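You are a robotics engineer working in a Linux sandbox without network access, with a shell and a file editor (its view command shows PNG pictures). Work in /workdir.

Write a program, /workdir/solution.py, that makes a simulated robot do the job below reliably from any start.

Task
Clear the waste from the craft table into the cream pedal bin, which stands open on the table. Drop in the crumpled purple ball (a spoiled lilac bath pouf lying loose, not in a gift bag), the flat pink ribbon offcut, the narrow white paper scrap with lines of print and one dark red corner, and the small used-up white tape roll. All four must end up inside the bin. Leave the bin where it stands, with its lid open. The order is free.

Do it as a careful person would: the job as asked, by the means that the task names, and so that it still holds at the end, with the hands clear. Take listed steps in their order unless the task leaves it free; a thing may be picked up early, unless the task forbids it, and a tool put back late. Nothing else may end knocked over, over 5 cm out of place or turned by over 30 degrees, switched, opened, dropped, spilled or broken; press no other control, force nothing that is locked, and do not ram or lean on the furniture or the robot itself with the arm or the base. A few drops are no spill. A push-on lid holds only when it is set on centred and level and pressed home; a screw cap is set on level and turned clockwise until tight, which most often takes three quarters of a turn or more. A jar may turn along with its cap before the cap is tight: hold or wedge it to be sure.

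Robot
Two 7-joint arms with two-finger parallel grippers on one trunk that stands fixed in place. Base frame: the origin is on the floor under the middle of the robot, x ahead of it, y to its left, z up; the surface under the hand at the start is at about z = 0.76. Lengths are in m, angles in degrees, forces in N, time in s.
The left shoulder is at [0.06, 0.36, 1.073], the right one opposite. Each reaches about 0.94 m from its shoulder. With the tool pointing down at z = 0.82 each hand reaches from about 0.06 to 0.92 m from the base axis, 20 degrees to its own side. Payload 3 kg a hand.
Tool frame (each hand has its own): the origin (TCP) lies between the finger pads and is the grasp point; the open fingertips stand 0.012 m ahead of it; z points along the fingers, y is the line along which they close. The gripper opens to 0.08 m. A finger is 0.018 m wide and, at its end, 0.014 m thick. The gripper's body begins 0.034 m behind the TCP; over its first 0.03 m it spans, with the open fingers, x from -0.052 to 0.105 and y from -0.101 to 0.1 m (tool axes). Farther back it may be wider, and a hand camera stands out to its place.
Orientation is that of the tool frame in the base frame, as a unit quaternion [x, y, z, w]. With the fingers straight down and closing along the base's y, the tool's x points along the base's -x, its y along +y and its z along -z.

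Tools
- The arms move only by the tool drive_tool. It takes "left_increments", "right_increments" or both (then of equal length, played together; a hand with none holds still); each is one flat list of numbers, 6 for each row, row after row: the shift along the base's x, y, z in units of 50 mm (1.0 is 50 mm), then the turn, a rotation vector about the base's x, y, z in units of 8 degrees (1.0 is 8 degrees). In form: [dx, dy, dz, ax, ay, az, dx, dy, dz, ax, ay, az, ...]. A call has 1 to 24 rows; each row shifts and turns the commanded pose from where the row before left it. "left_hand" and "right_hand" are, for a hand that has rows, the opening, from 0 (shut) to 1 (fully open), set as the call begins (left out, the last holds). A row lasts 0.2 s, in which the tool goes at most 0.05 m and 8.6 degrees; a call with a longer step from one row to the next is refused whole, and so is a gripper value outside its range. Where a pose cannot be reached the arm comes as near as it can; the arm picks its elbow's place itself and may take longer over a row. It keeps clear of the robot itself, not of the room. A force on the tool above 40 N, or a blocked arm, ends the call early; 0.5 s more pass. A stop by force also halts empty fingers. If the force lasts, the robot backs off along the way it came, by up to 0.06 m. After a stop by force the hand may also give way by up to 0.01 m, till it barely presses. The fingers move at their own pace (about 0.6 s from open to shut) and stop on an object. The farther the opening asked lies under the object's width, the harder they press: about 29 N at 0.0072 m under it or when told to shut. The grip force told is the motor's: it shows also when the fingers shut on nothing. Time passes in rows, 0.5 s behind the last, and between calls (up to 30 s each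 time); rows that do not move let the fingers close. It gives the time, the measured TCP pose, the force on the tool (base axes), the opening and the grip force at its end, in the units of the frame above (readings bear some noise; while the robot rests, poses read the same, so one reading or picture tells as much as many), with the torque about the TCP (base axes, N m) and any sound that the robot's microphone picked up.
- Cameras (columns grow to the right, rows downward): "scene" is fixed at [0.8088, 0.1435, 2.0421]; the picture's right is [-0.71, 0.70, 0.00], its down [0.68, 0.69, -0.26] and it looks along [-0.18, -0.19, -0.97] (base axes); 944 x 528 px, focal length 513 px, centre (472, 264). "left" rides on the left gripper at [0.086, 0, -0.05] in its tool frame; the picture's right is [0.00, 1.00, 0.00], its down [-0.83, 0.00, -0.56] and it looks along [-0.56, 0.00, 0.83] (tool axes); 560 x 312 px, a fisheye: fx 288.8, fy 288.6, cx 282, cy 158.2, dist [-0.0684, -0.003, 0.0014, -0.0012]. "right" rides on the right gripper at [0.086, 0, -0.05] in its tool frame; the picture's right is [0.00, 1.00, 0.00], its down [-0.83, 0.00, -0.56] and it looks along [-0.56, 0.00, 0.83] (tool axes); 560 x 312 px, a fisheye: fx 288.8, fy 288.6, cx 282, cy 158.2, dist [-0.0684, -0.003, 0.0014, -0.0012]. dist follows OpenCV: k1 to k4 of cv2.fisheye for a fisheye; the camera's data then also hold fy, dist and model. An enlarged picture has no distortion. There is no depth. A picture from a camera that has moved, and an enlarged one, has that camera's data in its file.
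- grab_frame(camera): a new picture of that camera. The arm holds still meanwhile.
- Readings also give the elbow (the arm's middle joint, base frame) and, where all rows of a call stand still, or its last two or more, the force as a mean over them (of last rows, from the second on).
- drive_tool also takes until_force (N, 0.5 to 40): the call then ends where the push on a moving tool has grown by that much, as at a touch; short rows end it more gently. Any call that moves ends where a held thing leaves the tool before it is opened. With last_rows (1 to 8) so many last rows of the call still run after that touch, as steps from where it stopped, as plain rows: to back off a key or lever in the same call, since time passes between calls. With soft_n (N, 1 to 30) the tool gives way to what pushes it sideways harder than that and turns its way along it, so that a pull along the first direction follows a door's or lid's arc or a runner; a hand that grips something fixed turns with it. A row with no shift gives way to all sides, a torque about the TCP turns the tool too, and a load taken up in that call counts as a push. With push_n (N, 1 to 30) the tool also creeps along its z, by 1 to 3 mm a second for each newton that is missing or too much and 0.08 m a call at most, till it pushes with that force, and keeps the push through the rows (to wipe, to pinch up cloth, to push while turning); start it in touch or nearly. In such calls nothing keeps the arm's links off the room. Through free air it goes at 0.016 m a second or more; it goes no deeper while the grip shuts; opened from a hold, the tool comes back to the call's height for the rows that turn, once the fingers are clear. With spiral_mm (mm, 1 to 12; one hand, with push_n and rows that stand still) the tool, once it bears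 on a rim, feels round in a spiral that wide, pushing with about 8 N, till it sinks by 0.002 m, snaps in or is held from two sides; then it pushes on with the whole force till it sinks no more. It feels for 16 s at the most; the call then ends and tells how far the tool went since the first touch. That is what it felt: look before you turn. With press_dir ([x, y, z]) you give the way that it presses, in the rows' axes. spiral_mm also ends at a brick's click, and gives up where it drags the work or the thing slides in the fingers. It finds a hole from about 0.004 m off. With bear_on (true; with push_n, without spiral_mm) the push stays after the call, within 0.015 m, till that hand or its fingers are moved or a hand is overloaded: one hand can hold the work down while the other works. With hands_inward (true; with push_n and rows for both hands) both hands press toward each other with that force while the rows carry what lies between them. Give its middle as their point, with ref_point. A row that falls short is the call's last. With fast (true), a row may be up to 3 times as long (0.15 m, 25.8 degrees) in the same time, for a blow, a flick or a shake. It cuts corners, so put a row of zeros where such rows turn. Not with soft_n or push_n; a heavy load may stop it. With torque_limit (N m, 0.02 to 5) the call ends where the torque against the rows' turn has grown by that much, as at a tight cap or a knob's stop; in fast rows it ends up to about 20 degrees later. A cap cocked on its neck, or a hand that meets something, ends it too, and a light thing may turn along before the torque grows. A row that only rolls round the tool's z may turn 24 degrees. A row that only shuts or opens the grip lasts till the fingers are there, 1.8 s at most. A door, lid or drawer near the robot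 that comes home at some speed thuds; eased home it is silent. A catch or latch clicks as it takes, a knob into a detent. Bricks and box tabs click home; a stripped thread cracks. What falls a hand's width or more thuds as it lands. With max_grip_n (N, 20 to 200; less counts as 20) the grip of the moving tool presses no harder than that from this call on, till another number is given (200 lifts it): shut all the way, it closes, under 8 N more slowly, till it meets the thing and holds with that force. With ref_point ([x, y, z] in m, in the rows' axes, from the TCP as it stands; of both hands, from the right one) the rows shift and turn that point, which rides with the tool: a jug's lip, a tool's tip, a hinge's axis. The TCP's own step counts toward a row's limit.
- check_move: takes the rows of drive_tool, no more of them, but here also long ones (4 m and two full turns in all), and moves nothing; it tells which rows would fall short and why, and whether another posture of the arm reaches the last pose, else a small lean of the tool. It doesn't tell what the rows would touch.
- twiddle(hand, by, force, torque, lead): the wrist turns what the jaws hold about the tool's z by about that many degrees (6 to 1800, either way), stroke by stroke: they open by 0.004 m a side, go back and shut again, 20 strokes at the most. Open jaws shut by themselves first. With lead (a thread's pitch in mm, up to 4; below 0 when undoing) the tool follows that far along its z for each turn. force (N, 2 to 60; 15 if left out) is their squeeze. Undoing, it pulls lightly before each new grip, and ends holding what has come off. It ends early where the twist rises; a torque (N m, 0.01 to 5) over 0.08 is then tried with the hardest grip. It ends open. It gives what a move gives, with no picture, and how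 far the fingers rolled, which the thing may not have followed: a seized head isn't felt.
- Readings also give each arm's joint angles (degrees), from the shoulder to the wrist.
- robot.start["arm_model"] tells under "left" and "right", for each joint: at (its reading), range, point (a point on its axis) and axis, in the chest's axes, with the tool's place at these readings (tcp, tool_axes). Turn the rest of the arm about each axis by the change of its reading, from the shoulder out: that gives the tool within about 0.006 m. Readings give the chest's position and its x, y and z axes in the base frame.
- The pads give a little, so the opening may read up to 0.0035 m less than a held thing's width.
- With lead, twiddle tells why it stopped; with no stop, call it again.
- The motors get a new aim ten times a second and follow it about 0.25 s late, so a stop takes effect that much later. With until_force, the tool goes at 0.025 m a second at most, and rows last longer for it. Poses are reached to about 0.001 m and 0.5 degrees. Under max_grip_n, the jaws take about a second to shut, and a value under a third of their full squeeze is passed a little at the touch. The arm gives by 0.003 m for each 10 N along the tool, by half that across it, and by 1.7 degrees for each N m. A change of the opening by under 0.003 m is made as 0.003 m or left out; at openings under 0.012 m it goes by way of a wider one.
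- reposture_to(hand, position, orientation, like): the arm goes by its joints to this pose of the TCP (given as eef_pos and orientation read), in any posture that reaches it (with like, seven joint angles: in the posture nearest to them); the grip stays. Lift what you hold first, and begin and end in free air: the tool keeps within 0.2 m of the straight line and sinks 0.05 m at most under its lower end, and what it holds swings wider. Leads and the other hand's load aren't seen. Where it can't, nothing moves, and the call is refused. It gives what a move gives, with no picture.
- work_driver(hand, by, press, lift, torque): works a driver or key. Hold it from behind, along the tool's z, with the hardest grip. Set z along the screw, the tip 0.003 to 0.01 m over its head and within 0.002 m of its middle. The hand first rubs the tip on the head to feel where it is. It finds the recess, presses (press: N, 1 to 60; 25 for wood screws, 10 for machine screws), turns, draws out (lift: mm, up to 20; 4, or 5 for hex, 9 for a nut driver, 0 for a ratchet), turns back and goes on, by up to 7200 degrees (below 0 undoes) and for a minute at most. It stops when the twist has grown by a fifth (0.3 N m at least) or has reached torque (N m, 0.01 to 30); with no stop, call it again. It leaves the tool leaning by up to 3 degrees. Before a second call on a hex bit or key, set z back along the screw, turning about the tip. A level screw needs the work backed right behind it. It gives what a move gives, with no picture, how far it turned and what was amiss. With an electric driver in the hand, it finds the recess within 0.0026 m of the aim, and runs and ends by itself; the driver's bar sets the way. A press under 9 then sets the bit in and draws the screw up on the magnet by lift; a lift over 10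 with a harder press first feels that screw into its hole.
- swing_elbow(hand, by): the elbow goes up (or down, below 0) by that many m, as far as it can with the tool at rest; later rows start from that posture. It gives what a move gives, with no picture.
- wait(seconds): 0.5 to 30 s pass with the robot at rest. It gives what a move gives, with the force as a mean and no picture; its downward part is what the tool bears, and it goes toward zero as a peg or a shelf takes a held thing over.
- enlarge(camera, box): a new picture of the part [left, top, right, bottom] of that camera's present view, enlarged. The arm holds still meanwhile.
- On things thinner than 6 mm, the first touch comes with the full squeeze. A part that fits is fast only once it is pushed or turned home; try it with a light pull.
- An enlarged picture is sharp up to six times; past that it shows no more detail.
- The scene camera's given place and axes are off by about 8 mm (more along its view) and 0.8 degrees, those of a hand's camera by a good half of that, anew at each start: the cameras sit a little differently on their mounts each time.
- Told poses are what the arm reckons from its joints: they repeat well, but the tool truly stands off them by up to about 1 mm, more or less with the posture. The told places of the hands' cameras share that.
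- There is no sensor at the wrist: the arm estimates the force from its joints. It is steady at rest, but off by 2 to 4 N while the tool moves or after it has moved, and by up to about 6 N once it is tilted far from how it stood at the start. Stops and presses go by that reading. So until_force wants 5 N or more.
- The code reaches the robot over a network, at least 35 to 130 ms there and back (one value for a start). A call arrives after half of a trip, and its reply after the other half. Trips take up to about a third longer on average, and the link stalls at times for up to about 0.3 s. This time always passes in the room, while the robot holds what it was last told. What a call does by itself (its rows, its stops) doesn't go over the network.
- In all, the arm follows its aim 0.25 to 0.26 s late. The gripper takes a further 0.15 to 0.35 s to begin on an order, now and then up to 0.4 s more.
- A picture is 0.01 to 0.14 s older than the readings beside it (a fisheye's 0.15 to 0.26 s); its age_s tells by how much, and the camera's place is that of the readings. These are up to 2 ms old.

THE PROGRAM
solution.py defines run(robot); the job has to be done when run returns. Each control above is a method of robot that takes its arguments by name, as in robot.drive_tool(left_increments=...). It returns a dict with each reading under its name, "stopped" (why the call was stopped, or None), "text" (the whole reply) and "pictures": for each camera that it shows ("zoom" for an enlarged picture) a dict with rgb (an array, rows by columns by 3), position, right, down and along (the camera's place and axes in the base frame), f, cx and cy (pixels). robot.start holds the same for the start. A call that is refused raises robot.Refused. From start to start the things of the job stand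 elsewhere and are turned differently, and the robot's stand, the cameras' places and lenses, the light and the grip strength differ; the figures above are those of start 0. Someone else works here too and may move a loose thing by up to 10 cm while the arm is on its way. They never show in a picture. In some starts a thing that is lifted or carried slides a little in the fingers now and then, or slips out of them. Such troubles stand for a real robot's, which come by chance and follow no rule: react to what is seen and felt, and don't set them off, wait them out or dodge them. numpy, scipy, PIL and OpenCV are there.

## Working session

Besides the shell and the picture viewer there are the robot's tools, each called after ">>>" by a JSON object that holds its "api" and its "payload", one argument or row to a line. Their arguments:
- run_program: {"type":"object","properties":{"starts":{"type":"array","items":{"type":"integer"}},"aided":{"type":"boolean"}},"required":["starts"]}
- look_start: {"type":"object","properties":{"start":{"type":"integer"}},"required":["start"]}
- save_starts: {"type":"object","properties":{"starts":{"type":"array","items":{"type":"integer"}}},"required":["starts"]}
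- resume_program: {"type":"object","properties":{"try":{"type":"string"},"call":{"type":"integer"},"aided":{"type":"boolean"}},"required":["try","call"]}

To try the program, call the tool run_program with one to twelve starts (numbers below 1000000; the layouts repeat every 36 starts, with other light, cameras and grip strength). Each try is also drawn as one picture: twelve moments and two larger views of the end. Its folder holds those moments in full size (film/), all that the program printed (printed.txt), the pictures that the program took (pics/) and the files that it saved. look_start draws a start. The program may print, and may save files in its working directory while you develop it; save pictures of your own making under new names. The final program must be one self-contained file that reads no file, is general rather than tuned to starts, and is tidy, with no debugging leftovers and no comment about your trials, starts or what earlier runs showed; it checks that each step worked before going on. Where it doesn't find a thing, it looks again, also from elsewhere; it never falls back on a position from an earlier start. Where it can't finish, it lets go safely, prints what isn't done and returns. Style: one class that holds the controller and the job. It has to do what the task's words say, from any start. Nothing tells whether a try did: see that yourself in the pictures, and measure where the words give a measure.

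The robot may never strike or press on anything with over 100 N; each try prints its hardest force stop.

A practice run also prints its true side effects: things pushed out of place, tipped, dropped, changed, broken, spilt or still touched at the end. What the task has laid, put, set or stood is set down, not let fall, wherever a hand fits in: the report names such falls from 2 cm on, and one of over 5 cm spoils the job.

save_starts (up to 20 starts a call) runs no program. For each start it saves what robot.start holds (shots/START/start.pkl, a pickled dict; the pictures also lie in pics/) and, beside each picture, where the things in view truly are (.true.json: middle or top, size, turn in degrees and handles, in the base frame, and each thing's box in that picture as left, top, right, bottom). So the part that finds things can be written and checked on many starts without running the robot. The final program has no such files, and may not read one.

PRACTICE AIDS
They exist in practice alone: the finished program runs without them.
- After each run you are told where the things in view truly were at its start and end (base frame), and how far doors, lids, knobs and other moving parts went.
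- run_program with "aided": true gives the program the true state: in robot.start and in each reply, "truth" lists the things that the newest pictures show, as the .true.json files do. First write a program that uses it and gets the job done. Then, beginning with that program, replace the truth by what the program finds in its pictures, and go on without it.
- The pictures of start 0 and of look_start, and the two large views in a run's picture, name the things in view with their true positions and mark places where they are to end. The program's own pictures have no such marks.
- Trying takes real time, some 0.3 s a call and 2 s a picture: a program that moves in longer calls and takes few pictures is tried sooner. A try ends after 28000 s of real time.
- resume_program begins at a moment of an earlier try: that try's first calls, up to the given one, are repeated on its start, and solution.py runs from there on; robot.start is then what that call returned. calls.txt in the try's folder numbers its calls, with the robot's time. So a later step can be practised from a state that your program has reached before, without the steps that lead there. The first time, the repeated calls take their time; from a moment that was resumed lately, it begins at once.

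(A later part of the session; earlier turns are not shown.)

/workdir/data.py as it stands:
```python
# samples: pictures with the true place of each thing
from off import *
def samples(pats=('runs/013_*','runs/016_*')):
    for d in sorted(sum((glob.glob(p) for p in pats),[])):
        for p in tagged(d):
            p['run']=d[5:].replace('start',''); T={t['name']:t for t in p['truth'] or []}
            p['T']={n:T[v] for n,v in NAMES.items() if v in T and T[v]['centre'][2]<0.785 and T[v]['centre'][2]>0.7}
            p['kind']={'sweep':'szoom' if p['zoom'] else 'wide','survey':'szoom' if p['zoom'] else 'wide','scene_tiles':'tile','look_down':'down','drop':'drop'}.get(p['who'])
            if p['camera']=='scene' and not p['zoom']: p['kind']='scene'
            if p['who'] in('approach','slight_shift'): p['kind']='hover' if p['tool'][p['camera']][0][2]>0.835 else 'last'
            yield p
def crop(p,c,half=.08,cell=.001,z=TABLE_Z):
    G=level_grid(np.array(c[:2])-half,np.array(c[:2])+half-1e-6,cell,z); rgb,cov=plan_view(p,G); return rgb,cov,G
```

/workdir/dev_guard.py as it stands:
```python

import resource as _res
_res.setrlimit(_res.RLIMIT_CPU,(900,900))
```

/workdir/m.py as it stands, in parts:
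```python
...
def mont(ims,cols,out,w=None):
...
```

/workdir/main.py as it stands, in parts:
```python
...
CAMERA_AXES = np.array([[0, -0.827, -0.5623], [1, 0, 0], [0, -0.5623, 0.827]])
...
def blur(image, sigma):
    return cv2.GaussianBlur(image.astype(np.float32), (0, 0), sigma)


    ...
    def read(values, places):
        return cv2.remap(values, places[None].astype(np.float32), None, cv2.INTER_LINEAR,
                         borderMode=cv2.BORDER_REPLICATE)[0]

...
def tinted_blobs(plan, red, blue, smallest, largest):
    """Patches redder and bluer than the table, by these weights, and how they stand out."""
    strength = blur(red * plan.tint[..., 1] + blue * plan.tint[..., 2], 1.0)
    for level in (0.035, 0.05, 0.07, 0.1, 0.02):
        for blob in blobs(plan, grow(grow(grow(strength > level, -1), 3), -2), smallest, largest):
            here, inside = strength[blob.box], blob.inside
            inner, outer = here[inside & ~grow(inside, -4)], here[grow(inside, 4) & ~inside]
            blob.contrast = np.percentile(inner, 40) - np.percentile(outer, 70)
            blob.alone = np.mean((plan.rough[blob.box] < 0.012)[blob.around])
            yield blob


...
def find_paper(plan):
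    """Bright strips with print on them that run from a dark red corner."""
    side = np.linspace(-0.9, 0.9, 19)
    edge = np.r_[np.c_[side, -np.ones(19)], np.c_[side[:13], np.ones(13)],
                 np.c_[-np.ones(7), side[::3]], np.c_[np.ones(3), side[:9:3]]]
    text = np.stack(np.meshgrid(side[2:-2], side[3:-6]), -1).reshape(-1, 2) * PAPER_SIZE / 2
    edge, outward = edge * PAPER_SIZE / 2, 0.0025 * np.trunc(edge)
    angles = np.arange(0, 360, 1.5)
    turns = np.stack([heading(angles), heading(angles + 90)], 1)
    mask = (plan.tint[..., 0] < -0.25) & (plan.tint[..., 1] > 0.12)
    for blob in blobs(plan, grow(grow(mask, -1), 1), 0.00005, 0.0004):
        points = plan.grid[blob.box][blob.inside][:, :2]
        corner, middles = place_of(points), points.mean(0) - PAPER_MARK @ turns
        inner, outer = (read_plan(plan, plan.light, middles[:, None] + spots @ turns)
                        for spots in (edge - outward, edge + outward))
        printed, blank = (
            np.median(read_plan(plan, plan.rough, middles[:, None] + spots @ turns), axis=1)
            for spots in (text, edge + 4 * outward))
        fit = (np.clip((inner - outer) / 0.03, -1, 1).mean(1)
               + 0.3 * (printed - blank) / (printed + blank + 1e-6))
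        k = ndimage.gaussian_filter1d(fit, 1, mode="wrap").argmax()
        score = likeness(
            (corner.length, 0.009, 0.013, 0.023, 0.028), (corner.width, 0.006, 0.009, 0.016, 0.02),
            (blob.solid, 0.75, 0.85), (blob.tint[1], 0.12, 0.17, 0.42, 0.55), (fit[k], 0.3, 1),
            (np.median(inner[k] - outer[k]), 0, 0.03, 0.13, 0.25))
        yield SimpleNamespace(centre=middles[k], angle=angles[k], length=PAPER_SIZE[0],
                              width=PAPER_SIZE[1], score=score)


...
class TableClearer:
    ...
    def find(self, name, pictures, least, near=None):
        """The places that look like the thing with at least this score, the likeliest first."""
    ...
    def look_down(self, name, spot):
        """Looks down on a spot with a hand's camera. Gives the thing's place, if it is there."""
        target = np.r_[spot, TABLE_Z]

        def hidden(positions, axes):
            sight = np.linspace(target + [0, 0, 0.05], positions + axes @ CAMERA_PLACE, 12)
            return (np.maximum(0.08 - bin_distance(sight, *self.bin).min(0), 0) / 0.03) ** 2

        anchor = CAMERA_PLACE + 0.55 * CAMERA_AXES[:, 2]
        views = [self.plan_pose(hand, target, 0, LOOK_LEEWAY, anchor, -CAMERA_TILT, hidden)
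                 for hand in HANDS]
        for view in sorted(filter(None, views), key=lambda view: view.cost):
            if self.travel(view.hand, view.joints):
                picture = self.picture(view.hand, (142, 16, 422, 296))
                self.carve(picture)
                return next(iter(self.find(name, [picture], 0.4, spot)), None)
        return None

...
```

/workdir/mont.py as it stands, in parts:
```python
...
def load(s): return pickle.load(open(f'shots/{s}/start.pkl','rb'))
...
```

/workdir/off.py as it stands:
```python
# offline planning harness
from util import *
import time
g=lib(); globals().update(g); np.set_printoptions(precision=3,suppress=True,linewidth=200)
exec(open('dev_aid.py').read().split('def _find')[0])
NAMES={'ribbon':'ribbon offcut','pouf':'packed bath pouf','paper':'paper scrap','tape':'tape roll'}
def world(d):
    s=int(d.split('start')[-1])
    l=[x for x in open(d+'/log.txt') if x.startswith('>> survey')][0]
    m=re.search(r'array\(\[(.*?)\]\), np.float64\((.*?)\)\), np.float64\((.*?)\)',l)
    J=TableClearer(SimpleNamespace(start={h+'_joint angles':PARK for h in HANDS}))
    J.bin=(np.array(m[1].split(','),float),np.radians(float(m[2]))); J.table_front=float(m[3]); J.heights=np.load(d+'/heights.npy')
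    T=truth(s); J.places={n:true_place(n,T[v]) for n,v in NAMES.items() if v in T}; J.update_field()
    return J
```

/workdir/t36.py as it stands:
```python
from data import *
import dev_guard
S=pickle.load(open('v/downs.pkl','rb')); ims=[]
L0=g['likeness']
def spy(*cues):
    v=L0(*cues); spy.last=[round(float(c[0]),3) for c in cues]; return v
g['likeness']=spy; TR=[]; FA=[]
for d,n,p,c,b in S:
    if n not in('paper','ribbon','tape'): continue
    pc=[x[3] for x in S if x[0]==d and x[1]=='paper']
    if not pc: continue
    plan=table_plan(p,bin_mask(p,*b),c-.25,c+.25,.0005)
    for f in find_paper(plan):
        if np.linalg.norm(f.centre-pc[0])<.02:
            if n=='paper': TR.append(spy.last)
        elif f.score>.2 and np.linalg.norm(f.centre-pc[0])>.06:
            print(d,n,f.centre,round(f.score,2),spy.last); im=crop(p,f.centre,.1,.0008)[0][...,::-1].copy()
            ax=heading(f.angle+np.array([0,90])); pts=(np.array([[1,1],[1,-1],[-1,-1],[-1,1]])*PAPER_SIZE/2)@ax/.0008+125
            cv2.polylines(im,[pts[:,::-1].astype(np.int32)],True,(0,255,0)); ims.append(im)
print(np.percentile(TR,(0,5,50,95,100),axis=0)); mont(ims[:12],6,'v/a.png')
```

View /workdir/v/a.png

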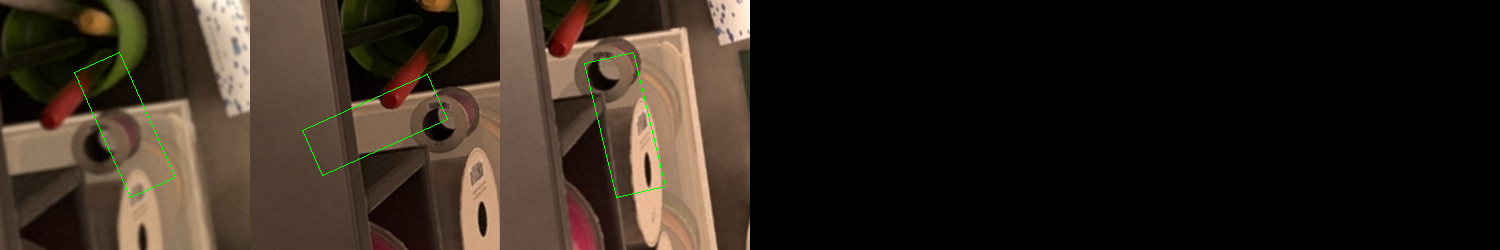

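```bash
cd /workdir && python - <<'E'
s=open('main.py').read()
def sub(a,b):
    global s
    assert s.count(a)==1,(a,s.count(a)); s=s.replace(a,b)
sub('''            (np.median(inner[k] - outer[k]), 0, 0.03, 0.13, 0.25))
''','''            (np.median(inner[k] - outer[k]), 0, 0.02, 0.13, 0.25), (-blank[k], -0.03, -0.013))
''')
sub('''    strength = blur(red * plan.tint[..., 1] + blue * plan.tint[..., 2], 1.0)
    for level in (0.035, 0.05, 0.07, 0.1, 0.02):
''','''    for sigma, level in ((1, 0.035), (1, 0.05), (1, 0.07), (1, 0.1), (1, 0.02), (2.5, 0.03)):
        strength = blur(red * plan.tint[..., 1] + blue * plan.tint[..., 2], sigma)
''')
open('main.py','w').write(s)
E
export OMP_NUM_THREADS=1 OPENBLAS_NUM_THREADS=1; python t36.py; (python t35.py same,bright ribbon,pouf,paper > v/o1.txt & python t35.py cool,grain ribbon,pouf,paper > v/o2.txt; wait); cat v/o1.txt v/o2.txt; cat t26.py
```

```text
[[ 0.015  0.01   0.883  0.198  0.943  0.023 -0.007]
 [ 0.016  0.012  0.884  0.206  1.149  0.046 -0.005]
 [ 0.018  0.013  0.9    0.221  1.236  0.065 -0.003]
 [ 0.02   0.014  0.914  0.249  1.259  0.082 -0.002]
 [ 0.021  0.015  0.918  0.348  1.26   0.099 -0.002]]
same ribbon 52 false 0.03 []
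same pouf 52 false 0.10 []
same paper 52 false 0.19 []
bright ribbon 52 false 0.45 []
bright pouf 52 false 0.20 [(0, '019_52', '-'), (0.57, '016_27', [(10, 4.0)])]
bright paper 52 false 0.31 [(0.51, '019_52', [(4, 0.829), (5, 0.013)])]
cool ribbon 52 false 0.04 []
cool pouf 52 false 0.11 []
cool paper 52 false 0.17 []
grain ribbon 52 false 0.08 [(0.33, '019_56', [(1, 0.68), (3, 0.067)]), (0.61, '016_25', [(1, 0.698)]), (0.62, '017_41', [(1, 0.702)]), (0.64, '013_33', [(7, 0.016)]), (0.64, '017_42', [(7, 0.016)])]
grain pouf 52 false 0.16 []
grain paper 52 false 0.16 []
# scores and errors of the true candidates in near pictures; usage: t26.py [kinds]
from data import *
import dev_guard,sys
from multiprocessing import Pool
PAD_,SH=pickle.load(open('v/padfit.pkl','rb'))
KINDS=sys.argv[1].split(',')
def one(d):
    J=world(d); out=[]; last={}
    for p in samples((d,)):
        if p['kind'] not in('down','hover','last'): continue
        if len(sys.argv)>3 and p['name'] not in sys.argv[3]: continue
        name=p['name']; t=p['T'].get(name); A=Rotation.from_quat(p['tool'][p['camera']][1]).as_matrix()
        if (p['run'],p['camera']) in SH: p['position']=p['position']+A@SH[p['run'],p['camera']]
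        if p['truth']:
            if not t: continue
            c=np.array(t['centre'][:2])
        elif p['kind']=='down':
            f=J.find(name,[p],.4); last[name]=f[0].centre if f else None; c=last[name]
        else: c=last.get(name)
        if c is None or p['kind'] not in KINDS: continue
        F=J.find(name,[p],0,c); tr=[f for f in F if np.linalg.norm(f.centre-c)<.025]; fa=[f for f in F if np.linalg.norm(f.centre-c)>.05]
        out.append((name,p['kind'],p['run']+':'+p['file'].split('/')[-1][:3],tr[0].score if tr else 0,fa[0].score if fa else 0,np.linalg.norm(tr[0].centre-c)*1e3 if tr and p['truth'] else 0))
    return out
if __name__=='__main__':
    with Pool(2) as P: R=sum(P.map(one,sorted(sum((glob.glob('runs/%s_*'%k) for k in sys.argv[2].split(',')),[]))),[])
    for n in sys.argv[3].split(',') if len(sys.argv)>3 else THINGS:
        for k in KINDS:
            r=[x for x in R if x[:2]==(n,k)]
            print(n,k,len(r),'low',[(round(x[3],2),x[2]) for x in sorted(r,key=lambda x:x[3])[:4]],'false',[(round(x[4],2),x[2]) for x in sorted(r,key=lambda x:-x[4])[:2]],'err',[(round(float(x[5]),1),x[2]) for x in sorted(r,key=lambda x:-x[5])[:2]])Traceback (most recent call last):
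  File "/workdir/t36.py", line 20, in <module>
    print(np.percentile(TR,(0,5,50,95,100),axis=0)); mont(ims[:12],6,'v/a.png')
                                                     ~~~~^^^^^^^^^^^^^^^^^^^^^^
  File "/workdir/m.py", line 3, in mont
    H=max(i.shape[0] for i in ims);W=max(i.shape[1] for i in ims)
ValueError: max() iterable argument is empty
```

```bash
cd /workdir && cat > t37.py <<'E'
from data import *
S=pickle.load(open('v/downs.pkl','rb')); R=[]
for d,n,p,c,b in S:
    if n in('pouf','paper','ribbon'):
        rgb,cov,G=crop(p,c,.1,.001); R.append((np.median(rgb[cov],0),d,n,rgb))
R.sort(key=lambda x:-x[0].sum()); print([(x[0].astype(int).tolist(),x[1],x[2]) for x in R[:10]], [(x[0].astype(int).tolist(),x[1],x[2]) for x in R[-3:]])
ims=[x[3][...,::-1] for x in R[:7]]; mont(ims+[np.clip(i*1.12,0,255).astype(np.uint8) for i in ims],7,'v/a.png')
E
python t37.py
```

```text
[([254, 253, 219], '019_52', 'pouf'), ([254, 246, 210], '019_52', 'paper'), ([254, 227, 195], '013_24', 'pouf'), ([249, 222, 187], '016_27', 'paper'), ([251, 219, 184], '013_24', 'ribbon'), ([250, 217, 182], '016_14', 'paper'), ([242, 217, 183], '016_27', 'pouf'), ([251, 208, 179], '017_43', 'pouf'), ([247, 207, 179], '021_61', 'pouf'), ([245, 208, 173], '021_63', 'pouf')] [([146, 116, 97], '013_10', 'pouf'), ([139, 110, 87], '019_53', 'pouf'), ([128, 102, 82], '021_66', 'paper')]
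```

View /workdir/v/a.png

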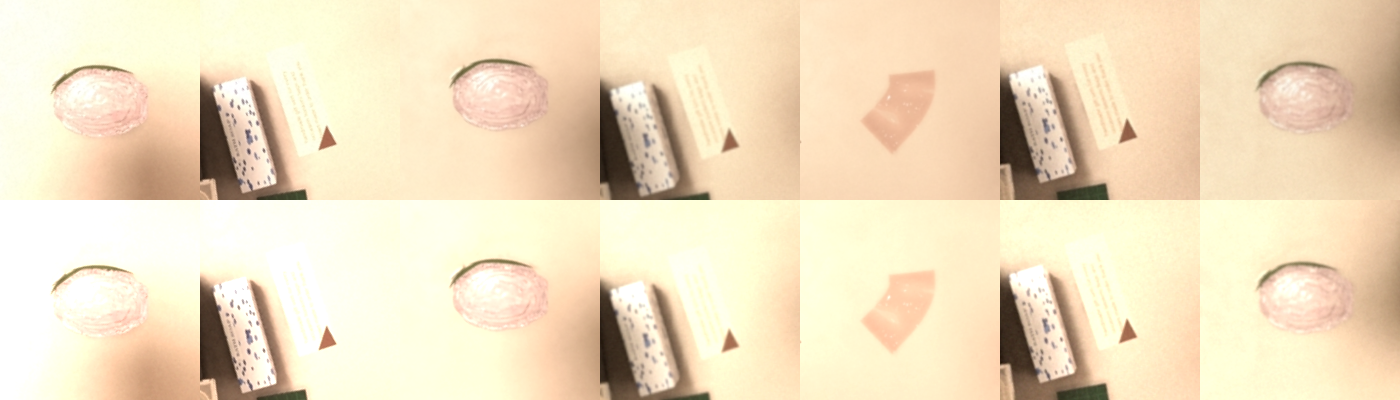

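```bash
cd /workdir && python - <<'E'
s=open('main.py').read()
def sub(a,b):
    global s
    assert s.count(a)==1,(a,s.count(a)); s=s.replace(a,b)
sub('''        """Looks down on a spot with a hand's camera. Gives the thing's place, if it is there."""
''','''        """The thing's place as either hand's camera shows it from above a spot, or None.

        After a search in vain, the camera comes nearer.
        """
''')
sub('''CAMERA_PLACE + 0.55 * CAMERA_AXES[:, 2]''','''CAMERA_PLACE + max(0.55 - 0.1 * self.vain_searches[name], 0.35) * CAMERA_AXES[:, 2]''')
sub('''                return next(iter(self.find(name, [picture], 0.4, spot)), None)
''','''                places = self.find(name, [picture], 0.4, spot)
                if places:
                    return places[0]
''')
open('main.py','w').write(s)
E
awk 'length>100{print NR": "length": "$0}' main.py; cat main.py dev_log.py > solution.py
```

```text
(no output)
```

>>> {"api": "run_program", "payload": {
  "starts": [72,73,74,75,76,77,78,79,80,81,82,83]
}}

```text
start 72: the program ran to its end; ended at 273 s after 190 calls; force stops 0; side effects: none; picture: runs/022_start72/film.png
truly, at the start (base frame, m): packed bath pouf middle [0.652, -0.321, 0.772], turned 0.0 degrees; pedal bin middle [0.575, -0.019, 0.932], turned 97.0 degrees; paper scrap middle [0.833, -0.352, 0.761], its own corners [[0.879, -0.316, 0.76], [0.774, -0.35, 0.76], [0.786, -0.388, 0.76], [0.891, -0.354, 0.76]], 100% lying open; ribbon offcut middle [0.84, -0.217, 0.762]; tape roll middle [0.814, 0.316, 0.769], turned -55.0 degrees; pedal bin lid middle [0.428, -0.037, 1.234], turned to 94.0 degrees (shut 0.0, open 94.0)
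truly, at the end (base frame, m): packed bath pouf middle [0.569, -0.013, 0.796], turned -102.0 degrees; pedal bin middle [0.575, -0.019, 0.932], turned 97.0 degrees; paper scrap middle [0.583, 0.049, 0.804], its own corners [[0.596, 0.085, 0.824], [0.548, 0.034, 0.824], [0.548, 0.033, 0.784], [0.598, 0.085, 0.785]], 19% lying open; tape roll middle [0.546, -0.071, 0.794], turned 84.0 degrees
truly, parts that move: pedal bin lid turns from 0 (shut) to 94 (open) degrees: 94 at the start, 94 to 94 on the way, 94 at the end; spray button slides from 0 (shut) to 4 (open) mm: -0 at the start, -0 to -0 on the way, -0 at the end; pedal turns from 0 (shut) to 6 (open) degrees: -0 at the start, -0 to -0 on the way, -0 at the end; turntable plate turns from 0 (shut) to 360 (open) degrees: 0 at the start, 0 to 0 on the way, 0 at the end
All four things were dropped into the bin, and none is seen on the table.

start 73: the program ran to its end; ended at 353 s after 226 calls; force stops 0; side effects: none; picture: runs/022_start73/film.png
truly, at the start (base frame, m): packed bath pouf middle [0.452, -0.021, 0.772], turned 0.0 degrees; pedal bin middle [0.378, 0.339, 0.932], turned -141.0 degrees; paper scrap middle [0.633, -0.052, 0.761], its own corners [[0.679, -0.016, 0.76], [0.574, -0.05, 0.76], [0.586, -0.088, 0.76], [0.691, -0.054, 0.76]], 100% lying open; ribbon offcut middle [0.64, 0.083, 0.762]; tape roll middle [0.549, 0.68, 0.769], turned -46.0 degrees; pedal bin lid middle [0.47, 0.224, 1.234], turned to 94.0 degrees (shut 0.0, open 94.0); empty gift bag back handle middle [0.415, -0.248, 1.007], turned -88.0 degrees; empty gift bag front handle middle [0.415, -0.281, 1.001], turned -90.0 degrees
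truly, at the end (base frame, m): packed bath pouf middle [0.336, 0.289, 0.796], turned 51.0 degrees; pedal bin middle [0.378, 0.339, 0.932], turned -141.0 degrees; paper scrap middle [0.336, 0.391, 0.808], its own corners [[0.302, 0.371, 0.82], [0.358, 0.361, 0.804], [0.373, 0.392, 0.784], [0.309, 0.388, 0.786]], 59% lying open; tape roll middle [0.321, 0.396, 0.793], turned 42.0 degrees
truly, parts that move: pedal bin lid turns from 0 (shut) to 94 (open) degrees: 94 at the start, 94 to 94 on the way, 94 at the end; spray button slides from 0 (shut) to 4 (open) mm: -0 at the start, -0 to -0 on the way, -0 at the end; turntable plate turns from 0 (shut) to 360 (open) degrees: 0 at the start, 0 to 0 on the way, 0 at the end; pedal turns from 0 (shut) to 6 (open) degrees: -0 at the start, -0 to -0 on the way, -0 at the end
All four things were dropped into the bin, and none is seen on the table.

start 74: the program ran to its end; ended at 323 s after 212 calls; force stops 2, the hardest at 40 N; side effects: none; picture: runs/022_start74/film.png
truly, at the start (base frame, m): packed bath pouf middle [0.452, -0.321, 0.772], turned 0.0 degrees; pedal bin middle [0.433, 0.052, 0.933], turned 111.0 degrees; paper scrap middle [0.633, -0.352, 0.761], its own corners [[0.679, -0.316, 0.76], [0.574, -0.35, 0.76], [0.586, -0.388, 0.76], [0.691, -0.354, 0.76]], 100% lying open; ribbon offcut middle [0.64, -0.217, 0.762]; tape roll middle [0.679, 0.4, 0.769], turned 161.0 degrees; pedal bin lid middle [0.295, -0.001, 1.234], turned to 94.0 degrees (shut 0.0, open 94.0)
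truly, at the end (base frame, m): packed bath pouf middle [0.394, 0.1, 0.796], turned -110.0 degrees; pedal bin middle [0.433, 0.052, 0.933], turned 111.0 degrees; paper scrap middle [0.523, 0.046, 0.792], its own corners [[0.503, 0.082, 0.784], [0.499, 0.011, 0.785], [0.538, 0.005, 0.784], [0.543, 0.083, 0.786]], 83% lying open; tape roll middle [0.399, -0.038, 0.806], turned 154.0 degrees
truly, parts that move: pedal bin lid turns from 0 (shut) to 94 (open) degrees: 94 at the start, 94 to 94 on the way, 94 at the end; turntable plate turns from 0 (shut) to 360 (open) degrees: 0 at the start, 0 to 0 on the way, 0 at the end; pedal turns from 0 (shut) to 6 (open) degrees: -0 at the start, -0 to -0 on the way, -0 at the end
All four things were dropped into the bin, and none is seen on the table.

start 75: the program ran to its end; ended at 345 s after 228 calls; force stops 0; side effects: none; picture: runs/022_start75/film.png
truly, at the start (base frame, m): packed bath pouf middle [0.552, -0.321, 0.772], turned 0.0 degrees; pedal bin middle [0.544, 0.004, 0.933], turned 4.0 degrees; paper scrap middle [0.733, -0.352, 0.761], its own corners [[0.779, -0.316, 0.76], [0.674, -0.35, 0.76], [0.686, -0.388, 0.76], [0.791, -0.354, 0.76]], 100% lying open; ribbon offcut middle [0.74, -0.217, 0.762]; tape roll middle [0.691, 0.224, 0.769], turned -145.0 degrees; pedal bin lid middle [0.534, 0.152, 1.234], turned to 94.0 degrees (shut 0.0, open 94.0); empty gift bag back handle middle [0.515, -0.548, 1.007], turned -88.0 degrees; empty gift bag front handle middle [0.515, -0.581, 1.001], turned -90.0 degrees
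truly, at the end (base frame, m): packed bath pouf middle [0.535, 0.0, 0.796], turned 11.0 degrees; pedal bin middle [0.544, 0.004, 0.933], turned 4.0 degrees; paper scrap middle [0.506, -0.068, 0.792], its own corners [[0.557, -0.072, 0.784], [0.479, -0.033, 0.784], [0.458, -0.067, 0.786], [0.538, -0.107, 0.785]], 91% lying open; ribbon offcut middle [0.615, 0.005, 0.791]; tape roll middle [0.478, 0.017, 0.794], turned -114.0 degrees
truly, parts that move: pedal bin lid turns from 0 (shut) to 94 (open) degrees: 94 at the start, 94 to 94 on the way, 94 at the end; pedal turns from 0 (shut) to 6 (open) degrees: -0 at the start, -0 to -0 on the way, -0 at the end; turntable plate turns from 0 (shut) to 360 (open) degrees: 0 at the start, 0 to 0 on the way, 0 at the end
All four things were dropped into the bin, and none is seen on the table.

start 76: the program ran to its end; ended at 292 s after 189 calls; force stops 1, the hardest at 40 N; side effects: none; picture: runs/022_start76/film.png
truly, at the start (base frame, m): packed bath pouf middle [0.602, -0.471, 0.772], turned 0.0 degrees; pedal bin middle [0.568, -0.151, 0.933], turned -16.0 degrees; paper scrap middle [0.783, -0.502, 0.761], its own corners [[0.829, -0.466, 0.76], [0.724, -0.5, 0.76], [0.736, -0.538, 0.76], [0.841, -0.504, 0.76]], 100% lying open; ribbon offcut middle [0.79, -0.367, 0.762]; tape roll middle [0.708, 0.089, 0.769], turned -59.0 degrees; pedal bin lid middle [0.608, -0.009, 1.234], turned to 94.0 degrees (shut 0.0, open 94.0)
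truly, at the end (base frame, m): packed bath pouf middle [0.509, -0.098, 0.796], turned -38.0 degrees; pedal bin middle [0.568, -0.151, 0.933], turned -16.0 degrees; paper scrap middle [0.578, -0.1, 0.799], its own corners [[0.606, -0.126, 0.786], [0.552, -0.119, 0.826], [0.556, -0.079, 0.831], [0.615, -0.087, 0.784]], 65% lying open; ribbon offcut middle [0.621, -0.136, 0.792]; tape roll middle [0.571, -0.147, 0.794], turned 14.0 degrees
truly, parts that move: pedal bin lid turns from 0 (shut) to 94 (open) degrees: 94 at the start, 94 to 94 on the way, 94 at the end; turntable plate turns from 0 (shut) to 360 (open) degrees: 0 at the start, 0 to 0 on the way, 0 at the end; pedal turns from 0 (shut) to 6 (open) degrees: -0 at the start, -0 to -0 on the way, -0 at the end
All four things were dropped into the bin, and none is seen on the table.

start 77: the program ran to its end; ended at 429 s after 279 calls; force stops 0; side effects: none; picture: runs/022_start77/film.png
truly, at the start (base frame, m): packed bath pouf middle [0.602, -0.271, 0.772], turned 0.0 degrees; pedal bin middle [0.586, 0.095, 0.933], turned 8.0 degrees; paper scrap middle [0.783, -0.302, 0.761], its own corners [[0.829, -0.266, 0.76], [0.724, -0.3, 0.76], [0.736, -0.338, 0.76], [0.841, -0.304, 0.76]], 100% lying open; ribbon offcut middle [0.79, -0.167, 0.762]; tape roll middle [0.738, 0.3, 0.769], turned -105.0 degrees; pedal bin lid middle [0.565, 0.241, 1.234], turned to 94.0 degrees (shut 0.0, open 94.0)
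truly, at the end (base frame, m): packed bath pouf middle [0.706, -0.52, 0.772], turned -11.0 degrees; pedal bin middle [0.586, 0.095, 0.933], turned 8.0 degrees; paper scrap middle [0.599, 0.14, 0.796], its own corners [[0.574, 0.107, 0.784], [0.578, 0.164, 0.822], [0.618, 0.162, 0.826], [0.613, 0.099, 0.784]], 67% lying open; ribbon offcut middle [0.507, 0.107, 0.787]; tape roll middle [0.572, 0.098, 0.794], turned -18.0 degrees
truly, parts that move: pedal bin lid turns from 0 (shut) to 94 (open) degrees: 94 at the start, 94 to 94 on the way, 94 at the end; spray button slides from 0 (shut) to 4 (open) mm: -0 at the start, -0 to -0 on the way, -0 at the end; turntable plate turns from 0 (shut) to 360 (open) degrees: 0 at the start, 0 to 0 on the way, 0 at the end; pedal turns from 0 (shut) to 6 (open) degrees: -0 at the start, -0 to -0 on the way, -0 at the end
Not done: the pouf is still on the table.

start 78: the program ran to its end; ended at 272 s after 183 calls; force stops 0; side effects: none; picture: runs/022_start78/film.png
truly, at the start (base frame, m): packed bath pouf middle [0.502, -0.371, 0.772], turned 0.0 degrees; pedal bin middle [0.432, -0.052, 0.932], turned -60.0 degrees; paper scrap middle [0.683, -0.402, 0.761], its own corners [[0.729, -0.366, 0.76], [0.624, -0.4, 0.76], [0.636, -0.438, 0.76], [0.741, -0.404, 0.76]], 100% lying open; ribbon offcut middle [0.69, -0.267, 0.762]; tape roll middle [0.583, 0.434, 0.769], turned -77.0 degrees; pedal bin lid middle [0.56, 0.023, 1.234], turned to 94.0 degrees (shut 0.0, open 94.0); empty gift bag back handle middle [0.465, -0.598, 1.007], turned -88.0 degrees
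truly, at the end (base frame, m): packed bath pouf middle [0.433, -0.054, 0.796], turned 71.0 degrees; pedal bin middle [0.432, -0.052, 0.932], turned -60.0 degrees; paper scrap middle [0.368, -0.016, 0.795], its own corners [[0.371, 0.025, 0.784], [0.327, -0.03, 0.79], [0.357, -0.057, 0.785], [0.407, 0.012, 0.792]], 83% lying open; tape roll middle [0.378, -0.129, 0.805], turned 73.0 degrees
truly, parts that move: pedal bin lid turns from 0 (shut) to 94 (open) degrees: 94 at the start, 94 to 94 on the way, 94 at the end; turntable plate turns from 0 (shut) to 360 (open) degrees: 0 at the start, 0 to 0 on the way, 0 at the end; pedal turns from 0 (shut) to 6 (open) degrees: -0 at the start, -0 to -0 on the way, -0 at the end
All four things were dropped into the bin, and none is seen on the table.

start 79: the program ran to its end; ended at 332 s after 209 calls; force stops 1, the hardest at 40 N; side effects: none; picture: runs/022_start79/film.png
truly, at the start (base frame, m): packed bath pouf middle [0.502, -0.271, 0.772], turned 0.0 degrees; pedal bin middle [0.407, 0.126, 0.932], turned -174.0 degrees; paper scrap middle [0.683, -0.302, 0.761], its own corners [[0.729, -0.266, 0.76], [0.624, -0.3, 0.76], [0.636, -0.338, 0.76], [0.741, -0.304, 0.76]], 100% lying open; ribbon offcut middle [0.69, -0.167, 0.762]; tape roll middle [0.701, 0.369, 0.769], turned 163.0 degrees; pedal bin lid middle [0.422, -0.021, 1.234], turned to 94.0 degrees (shut 0.0, open 94.0); empty gift bag back handle middle [0.465, -0.498, 1.007], turned -88.0 degrees; empty gift bag front handle middle [0.465, -0.531, 1.001], turned -90.0 degrees; paint pen cap middle [0.694, -0.42, 0.921], turned -90.0 degrees
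truly, at the end (base frame, m): packed bath pouf middle [0.405, 0.124, 0.796], turned -33.0 degrees; pedal bin middle [0.407, 0.126, 0.932], turned -174.0 degrees; paper scrap middle [0.397, 0.195, 0.801], its own corners [[0.398, 0.16, 0.826], [0.36, 0.197, 0.784], [0.381, 0.231, 0.791], [0.426, 0.186, 0.836]], 63% lying open; tape roll middle [0.437, 0.072, 0.793], turned -161.0 degrees
truly, parts that move: pedal bin lid turns from 0 (shut) to 94 (open) degrees: 94 at the start, 94 to 94 on the way, 94 at the end; spray button slides from 0 (shut) to 4 (open) mm: -0 at the start, -0 to -0 on the way, -0 at the end; turntable plate turns from 0 (shut) to 360 (open) degrees: 0 at the start, 0 to 0 on the way, 0 at the end; pedal turns from 0 (shut) to 6 (open) degrees: -0 at the start, -0 to -0 on the way, -0 at the end
All four things were dropped into the bin, and none is seen on the table.

start 80: the program ran to its end; ended at 285 s after 194 calls; force stops 0; side effects: none; picture: runs/022_start80/film.png
truly, at the start (base frame, m): packed bath pouf middle [0.502, -0.271, 0.772], turned 0.0 degrees; pedal bin middle [0.416, 0.085, 0.932], turned 135.0 degrees; paper scrap middle [0.683, -0.302, 0.761], its own corners [[0.729, -0.266, 0.76], [0.624, -0.3, 0.76], [0.636, -0.338, 0.76], [0.741, -0.304, 0.76]], 100% lying open; ribbon offcut middle [0.69, -0.167, 0.762]; tape roll middle [0.575, 0.359, 0.769], turned 22.0 degrees; pedal bin lid middle [0.312, -0.02, 1.234], turned to 94.0 degrees (shut 0.0, open 94.0); empty gift bag back handle middle [0.465, -0.498, 1.007], turned -88.0 degrees; empty gift bag front handle middle [0.465, -0.531, 1.001], turned -90.0 degrees
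truly, at the end (base frame, m): packed bath pouf middle [0.368, 0.112, 0.795], turned 85.0 degrees; pedal bin middle [0.416, 0.085, 0.932], turned 135.0 degrees; paper scrap middle [0.41, 0.025, 0.793], its own corners [[0.454, 0.036, 0.786], [0.383, 0.054, 0.785], [0.368, 0.017, 0.786], [0.448, -0.003, 0.789]], 80% lying open; tape roll middle [0.425, 0.074, 0.793], turned -154.0 degrees
truly, parts that move: pedal bin lid turns from 0 (shut) to 94 (open) degrees: 94 at the start, 94 to 94 on the way, 94 at the end; spray button slides from 0 (shut) to 4 (open) mm: -0 at the start, -0 to -0 on the way, -0 at the end; turntable plate turns from 0 (shut) to 360 (open) degrees: 0 at the start, 0 to 0 on the way, 0 at the end; pedal turns from 0 (shut) to 6 (open) degrees: -0 at the start, -0 to -0 on the way, -0 at the end
All four things were dropped into the bin, and none is seen on the table.

start 81: the program ran to its end; ended at 299 s after 205 calls; force stops 0; side effects: none; picture: runs/022_start81/film.png
truly, at the start (base frame, m): packed bath pouf middle [0.502, -0.371, 0.772], turned 0.0 degrees; pedal bin middle [0.406, 0.065, 0.932], turned 164.0 degrees; paper scrap middle [0.683, -0.402, 0.761], its own corners [[0.729, -0.366, 0.76], [0.624, -0.4, 0.76], [0.636, -0.438, 0.76], [0.741, -0.404, 0.76]], 100% lying open; ribbon offcut middle [0.69, -0.267, 0.762]; tape roll middle [0.673, 0.353, 0.769], turned -131.0 degrees; pedal bin lid middle [0.365, -0.077, 1.234], turned to 94.0 degrees (shut 0.0, open 94.0)
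truly, at the end (base frame, m): packed bath pouf middle [0.385, 0.136, 0.795], turned 129.0 degrees; pedal bin middle [0.406, 0.065, 0.932], turned 164.0 degrees; tape roll middle [0.392, 0.068, 0.794], turned 56.0 degrees
truly, parts that move: pedal bin lid turns from 0 (shut) to 94 (open) degrees: 94 at the start, 94 to 94 on the way, 94 at the end; turntable plate turns from 0 (shut) to 360 (open) degrees: 0 at the start, 0 to 0 on the way, 0 at the end; pedal turns from 0 (shut) to 6 (open) degrees: -0 at the start, -0 to -0 on the way, -0 at the end
All four things were dropped into the bin, and none is seen on the table.

start 82: the program ran to its end; ended at 306 s after 207 calls; force stops 0; side effects: none; picture: runs/022_start82/film.png
truly, at the start (base frame, m): packed bath pouf middle [0.452, -0.021, 0.772], turned 0.0 degrees; pedal bin middle [0.379, 0.238, 0.932], turned 158.0 degrees; paper scrap middle [0.633, -0.052, 0.761], its own corners [[0.679, -0.016, 0.76], [0.574, -0.05, 0.76], [0.586, -0.088, 0.76], [0.691, -0.054, 0.76]], 100% lying open; ribbon offcut middle [0.64, 0.083, 0.762]; tape roll middle [0.538, 0.568, 0.769], turned -97.0 degrees; pedal bin lid middle [0.323, 0.101, 1.234], turned to 94.0 degrees (shut 0.0, open 94.0)
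truly, at the end (base frame, m): packed bath pouf middle [0.377, 0.249, 0.796], turned 108.0 degrees; pedal bin middle [0.379, 0.238, 0.932], turned 158.0 degrees; tape roll middle [0.384, 0.19, 0.793], turned 46.0 degrees
truly, parts that move: pedal bin lid turns from 0 (shut) to 94 (open) degrees: 94 at the start, 94 to 94 on the way, 94 at the end; turntable plate turns from 0 (shut) to 360 (open) degrees: 0 at the start, 0 to 0 on the way, 0 at the end; pedal turns from 0 (shut) to 6 (open) degrees: -0 at the start, -0 to -0 on the way, -0 at the end; spray button slides from 0 (shut) to 4 (open) mm: -0 at the start, -0 to -0 on the way, -0 at the end
All four things were dropped into the bin, and none is seen on the table.

start 83: the program ran to its end; ended at 286 s after 191 calls; force stops 0; side effects: none; picture: runs/022_start83/film.png
truly, at the start (base frame, m): packed bath pouf middle [0.602, -0.371, 0.772], turned 0.0 degrees; pedal bin middle [0.56, -0.035, 0.932], turned 13.0 degrees; paper scrap middle [0.782, -0.402, 0.761], its own corners [[0.829, -0.366, 0.76], [0.724, -0.4, 0.76], [0.736, -0.438, 0.76], [0.841, -0.404, 0.76]], 100% lying open; ribbon offcut middle [0.79, -0.267, 0.762]; tape roll middle [0.809, 0.318, 0.769], turned 12.0 degrees; pedal bin lid middle [0.526, 0.109, 1.234], turned to 94.0 degrees (shut 0.0, open 94.0); empty gift bag back handle middle [0.565, -0.598, 1.007], turned -88.0 degrees; empty gift bag front handle middle [0.565, -0.631, 1.001], turned -90.0 degrees
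truly, at the end (base frame, m): packed bath pouf middle [0.482, -0.054, 0.795], turned -161.0 degrees; pedal bin middle [0.56, -0.035, 0.932], turned 13.0 degrees; paper scrap middle [0.548, 0.034, 0.792], its own corners [[0.504, 0.027, 0.785], [0.572, 0.0, 0.784], [0.591, 0.036, 0.784], [0.514, 0.066, 0.785]], 82% lying open; ribbon offcut middle [0.635, -0.028, 0.789]; tape roll middle [0.553, -0.038, 0.793], turned -32.0 degrees
truly, parts that move: pedal bin lid turns from 0 (shut) to 94 (open) degrees: 94 at the start, 94 to 94 on the way, 94 at the end; pedal turns from 0 (shut) to 6 (open) degrees: -0 at the start, -0 to -0 on the way, -0 at the end; turntable plate turns from 0 (shut) to 360 (open) degrees: 0 at the start, 0 to 0 on the way, 0 at the end
All four things were dropped into the bin, and none is seen on the table.
```

```bash
cd /workdir; ls; ls runs | tail -30; wc -l main.py; cat ev.sh
```

```text
base.py
collect.py
core0.py
data.py
dev_aid.py
dev_force.py
dev_guard.py
dev_inject.py
dev_log.py
ev.sh
hand.py
kin0.py
log.txt
m.py
main.py
mont.py
off.py
pics
probe.py
probe2.py
pv.py
runs
shots
show.py
slips.py
solution.py
src_v1
src_v2
src_v3
src_v4
start0
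t.py
t10.py
t11.py
t12.py
t13.py
t14.py
t15.py
t16.py
t17.py
t18.py
t19.py
t2.py
t20.py
t21.py
t22.py
t23.py
t24.py
t25.py
t26.py
t27.py
t28.py
t29.py
t3.py
t30.py
t31.py
t32.py
t33.py
t34.py
t35.py
t36.py
t37.py
t4.py
t5.py
t6.py
t7.py
t8.py
t9.py
tab.py
unused.py
util.py
v
019_start58
019_start59
020_start10
020_start14
020_start19
020_start3
021_start60
021_start61
021_start62
021_start63
021_start64
021_start65
021_start66
021_start67
021_start68
021_start69
021_start70
021_start71
022_start72
022_start73
022_start74
022_start75
022_start76
022_start77
022_start78
022_start79
022_start80
022_start81
022_start82
022_start83
1223 main.py
#!/bin/bash
# short event summary of runs
for d in "$@"; do echo -n "$(basename $d): "; awk '/^>> (approach|pick|drop|clear|look_down)/{ if ($0 ~ /False/) printf "%s%s FAIL; ",$2,$3 } /REFUSED/{printf "refused@%s; ",$1} /left the tool/{printf "SLIP@%s %s %s %s %s; ",$1,$5,$6,$7,$8} /plan_route False/{printf "noroute; "} /room/{for(i=1;i<=NF;i++) if($i=="room" && $1!=">>" && $(i+1)<0.012) printf "room%s@%s; ",$(i+1),$1} /^cpu/{printf "cpu %d",$2}' $d/log.txt; echo; done
```

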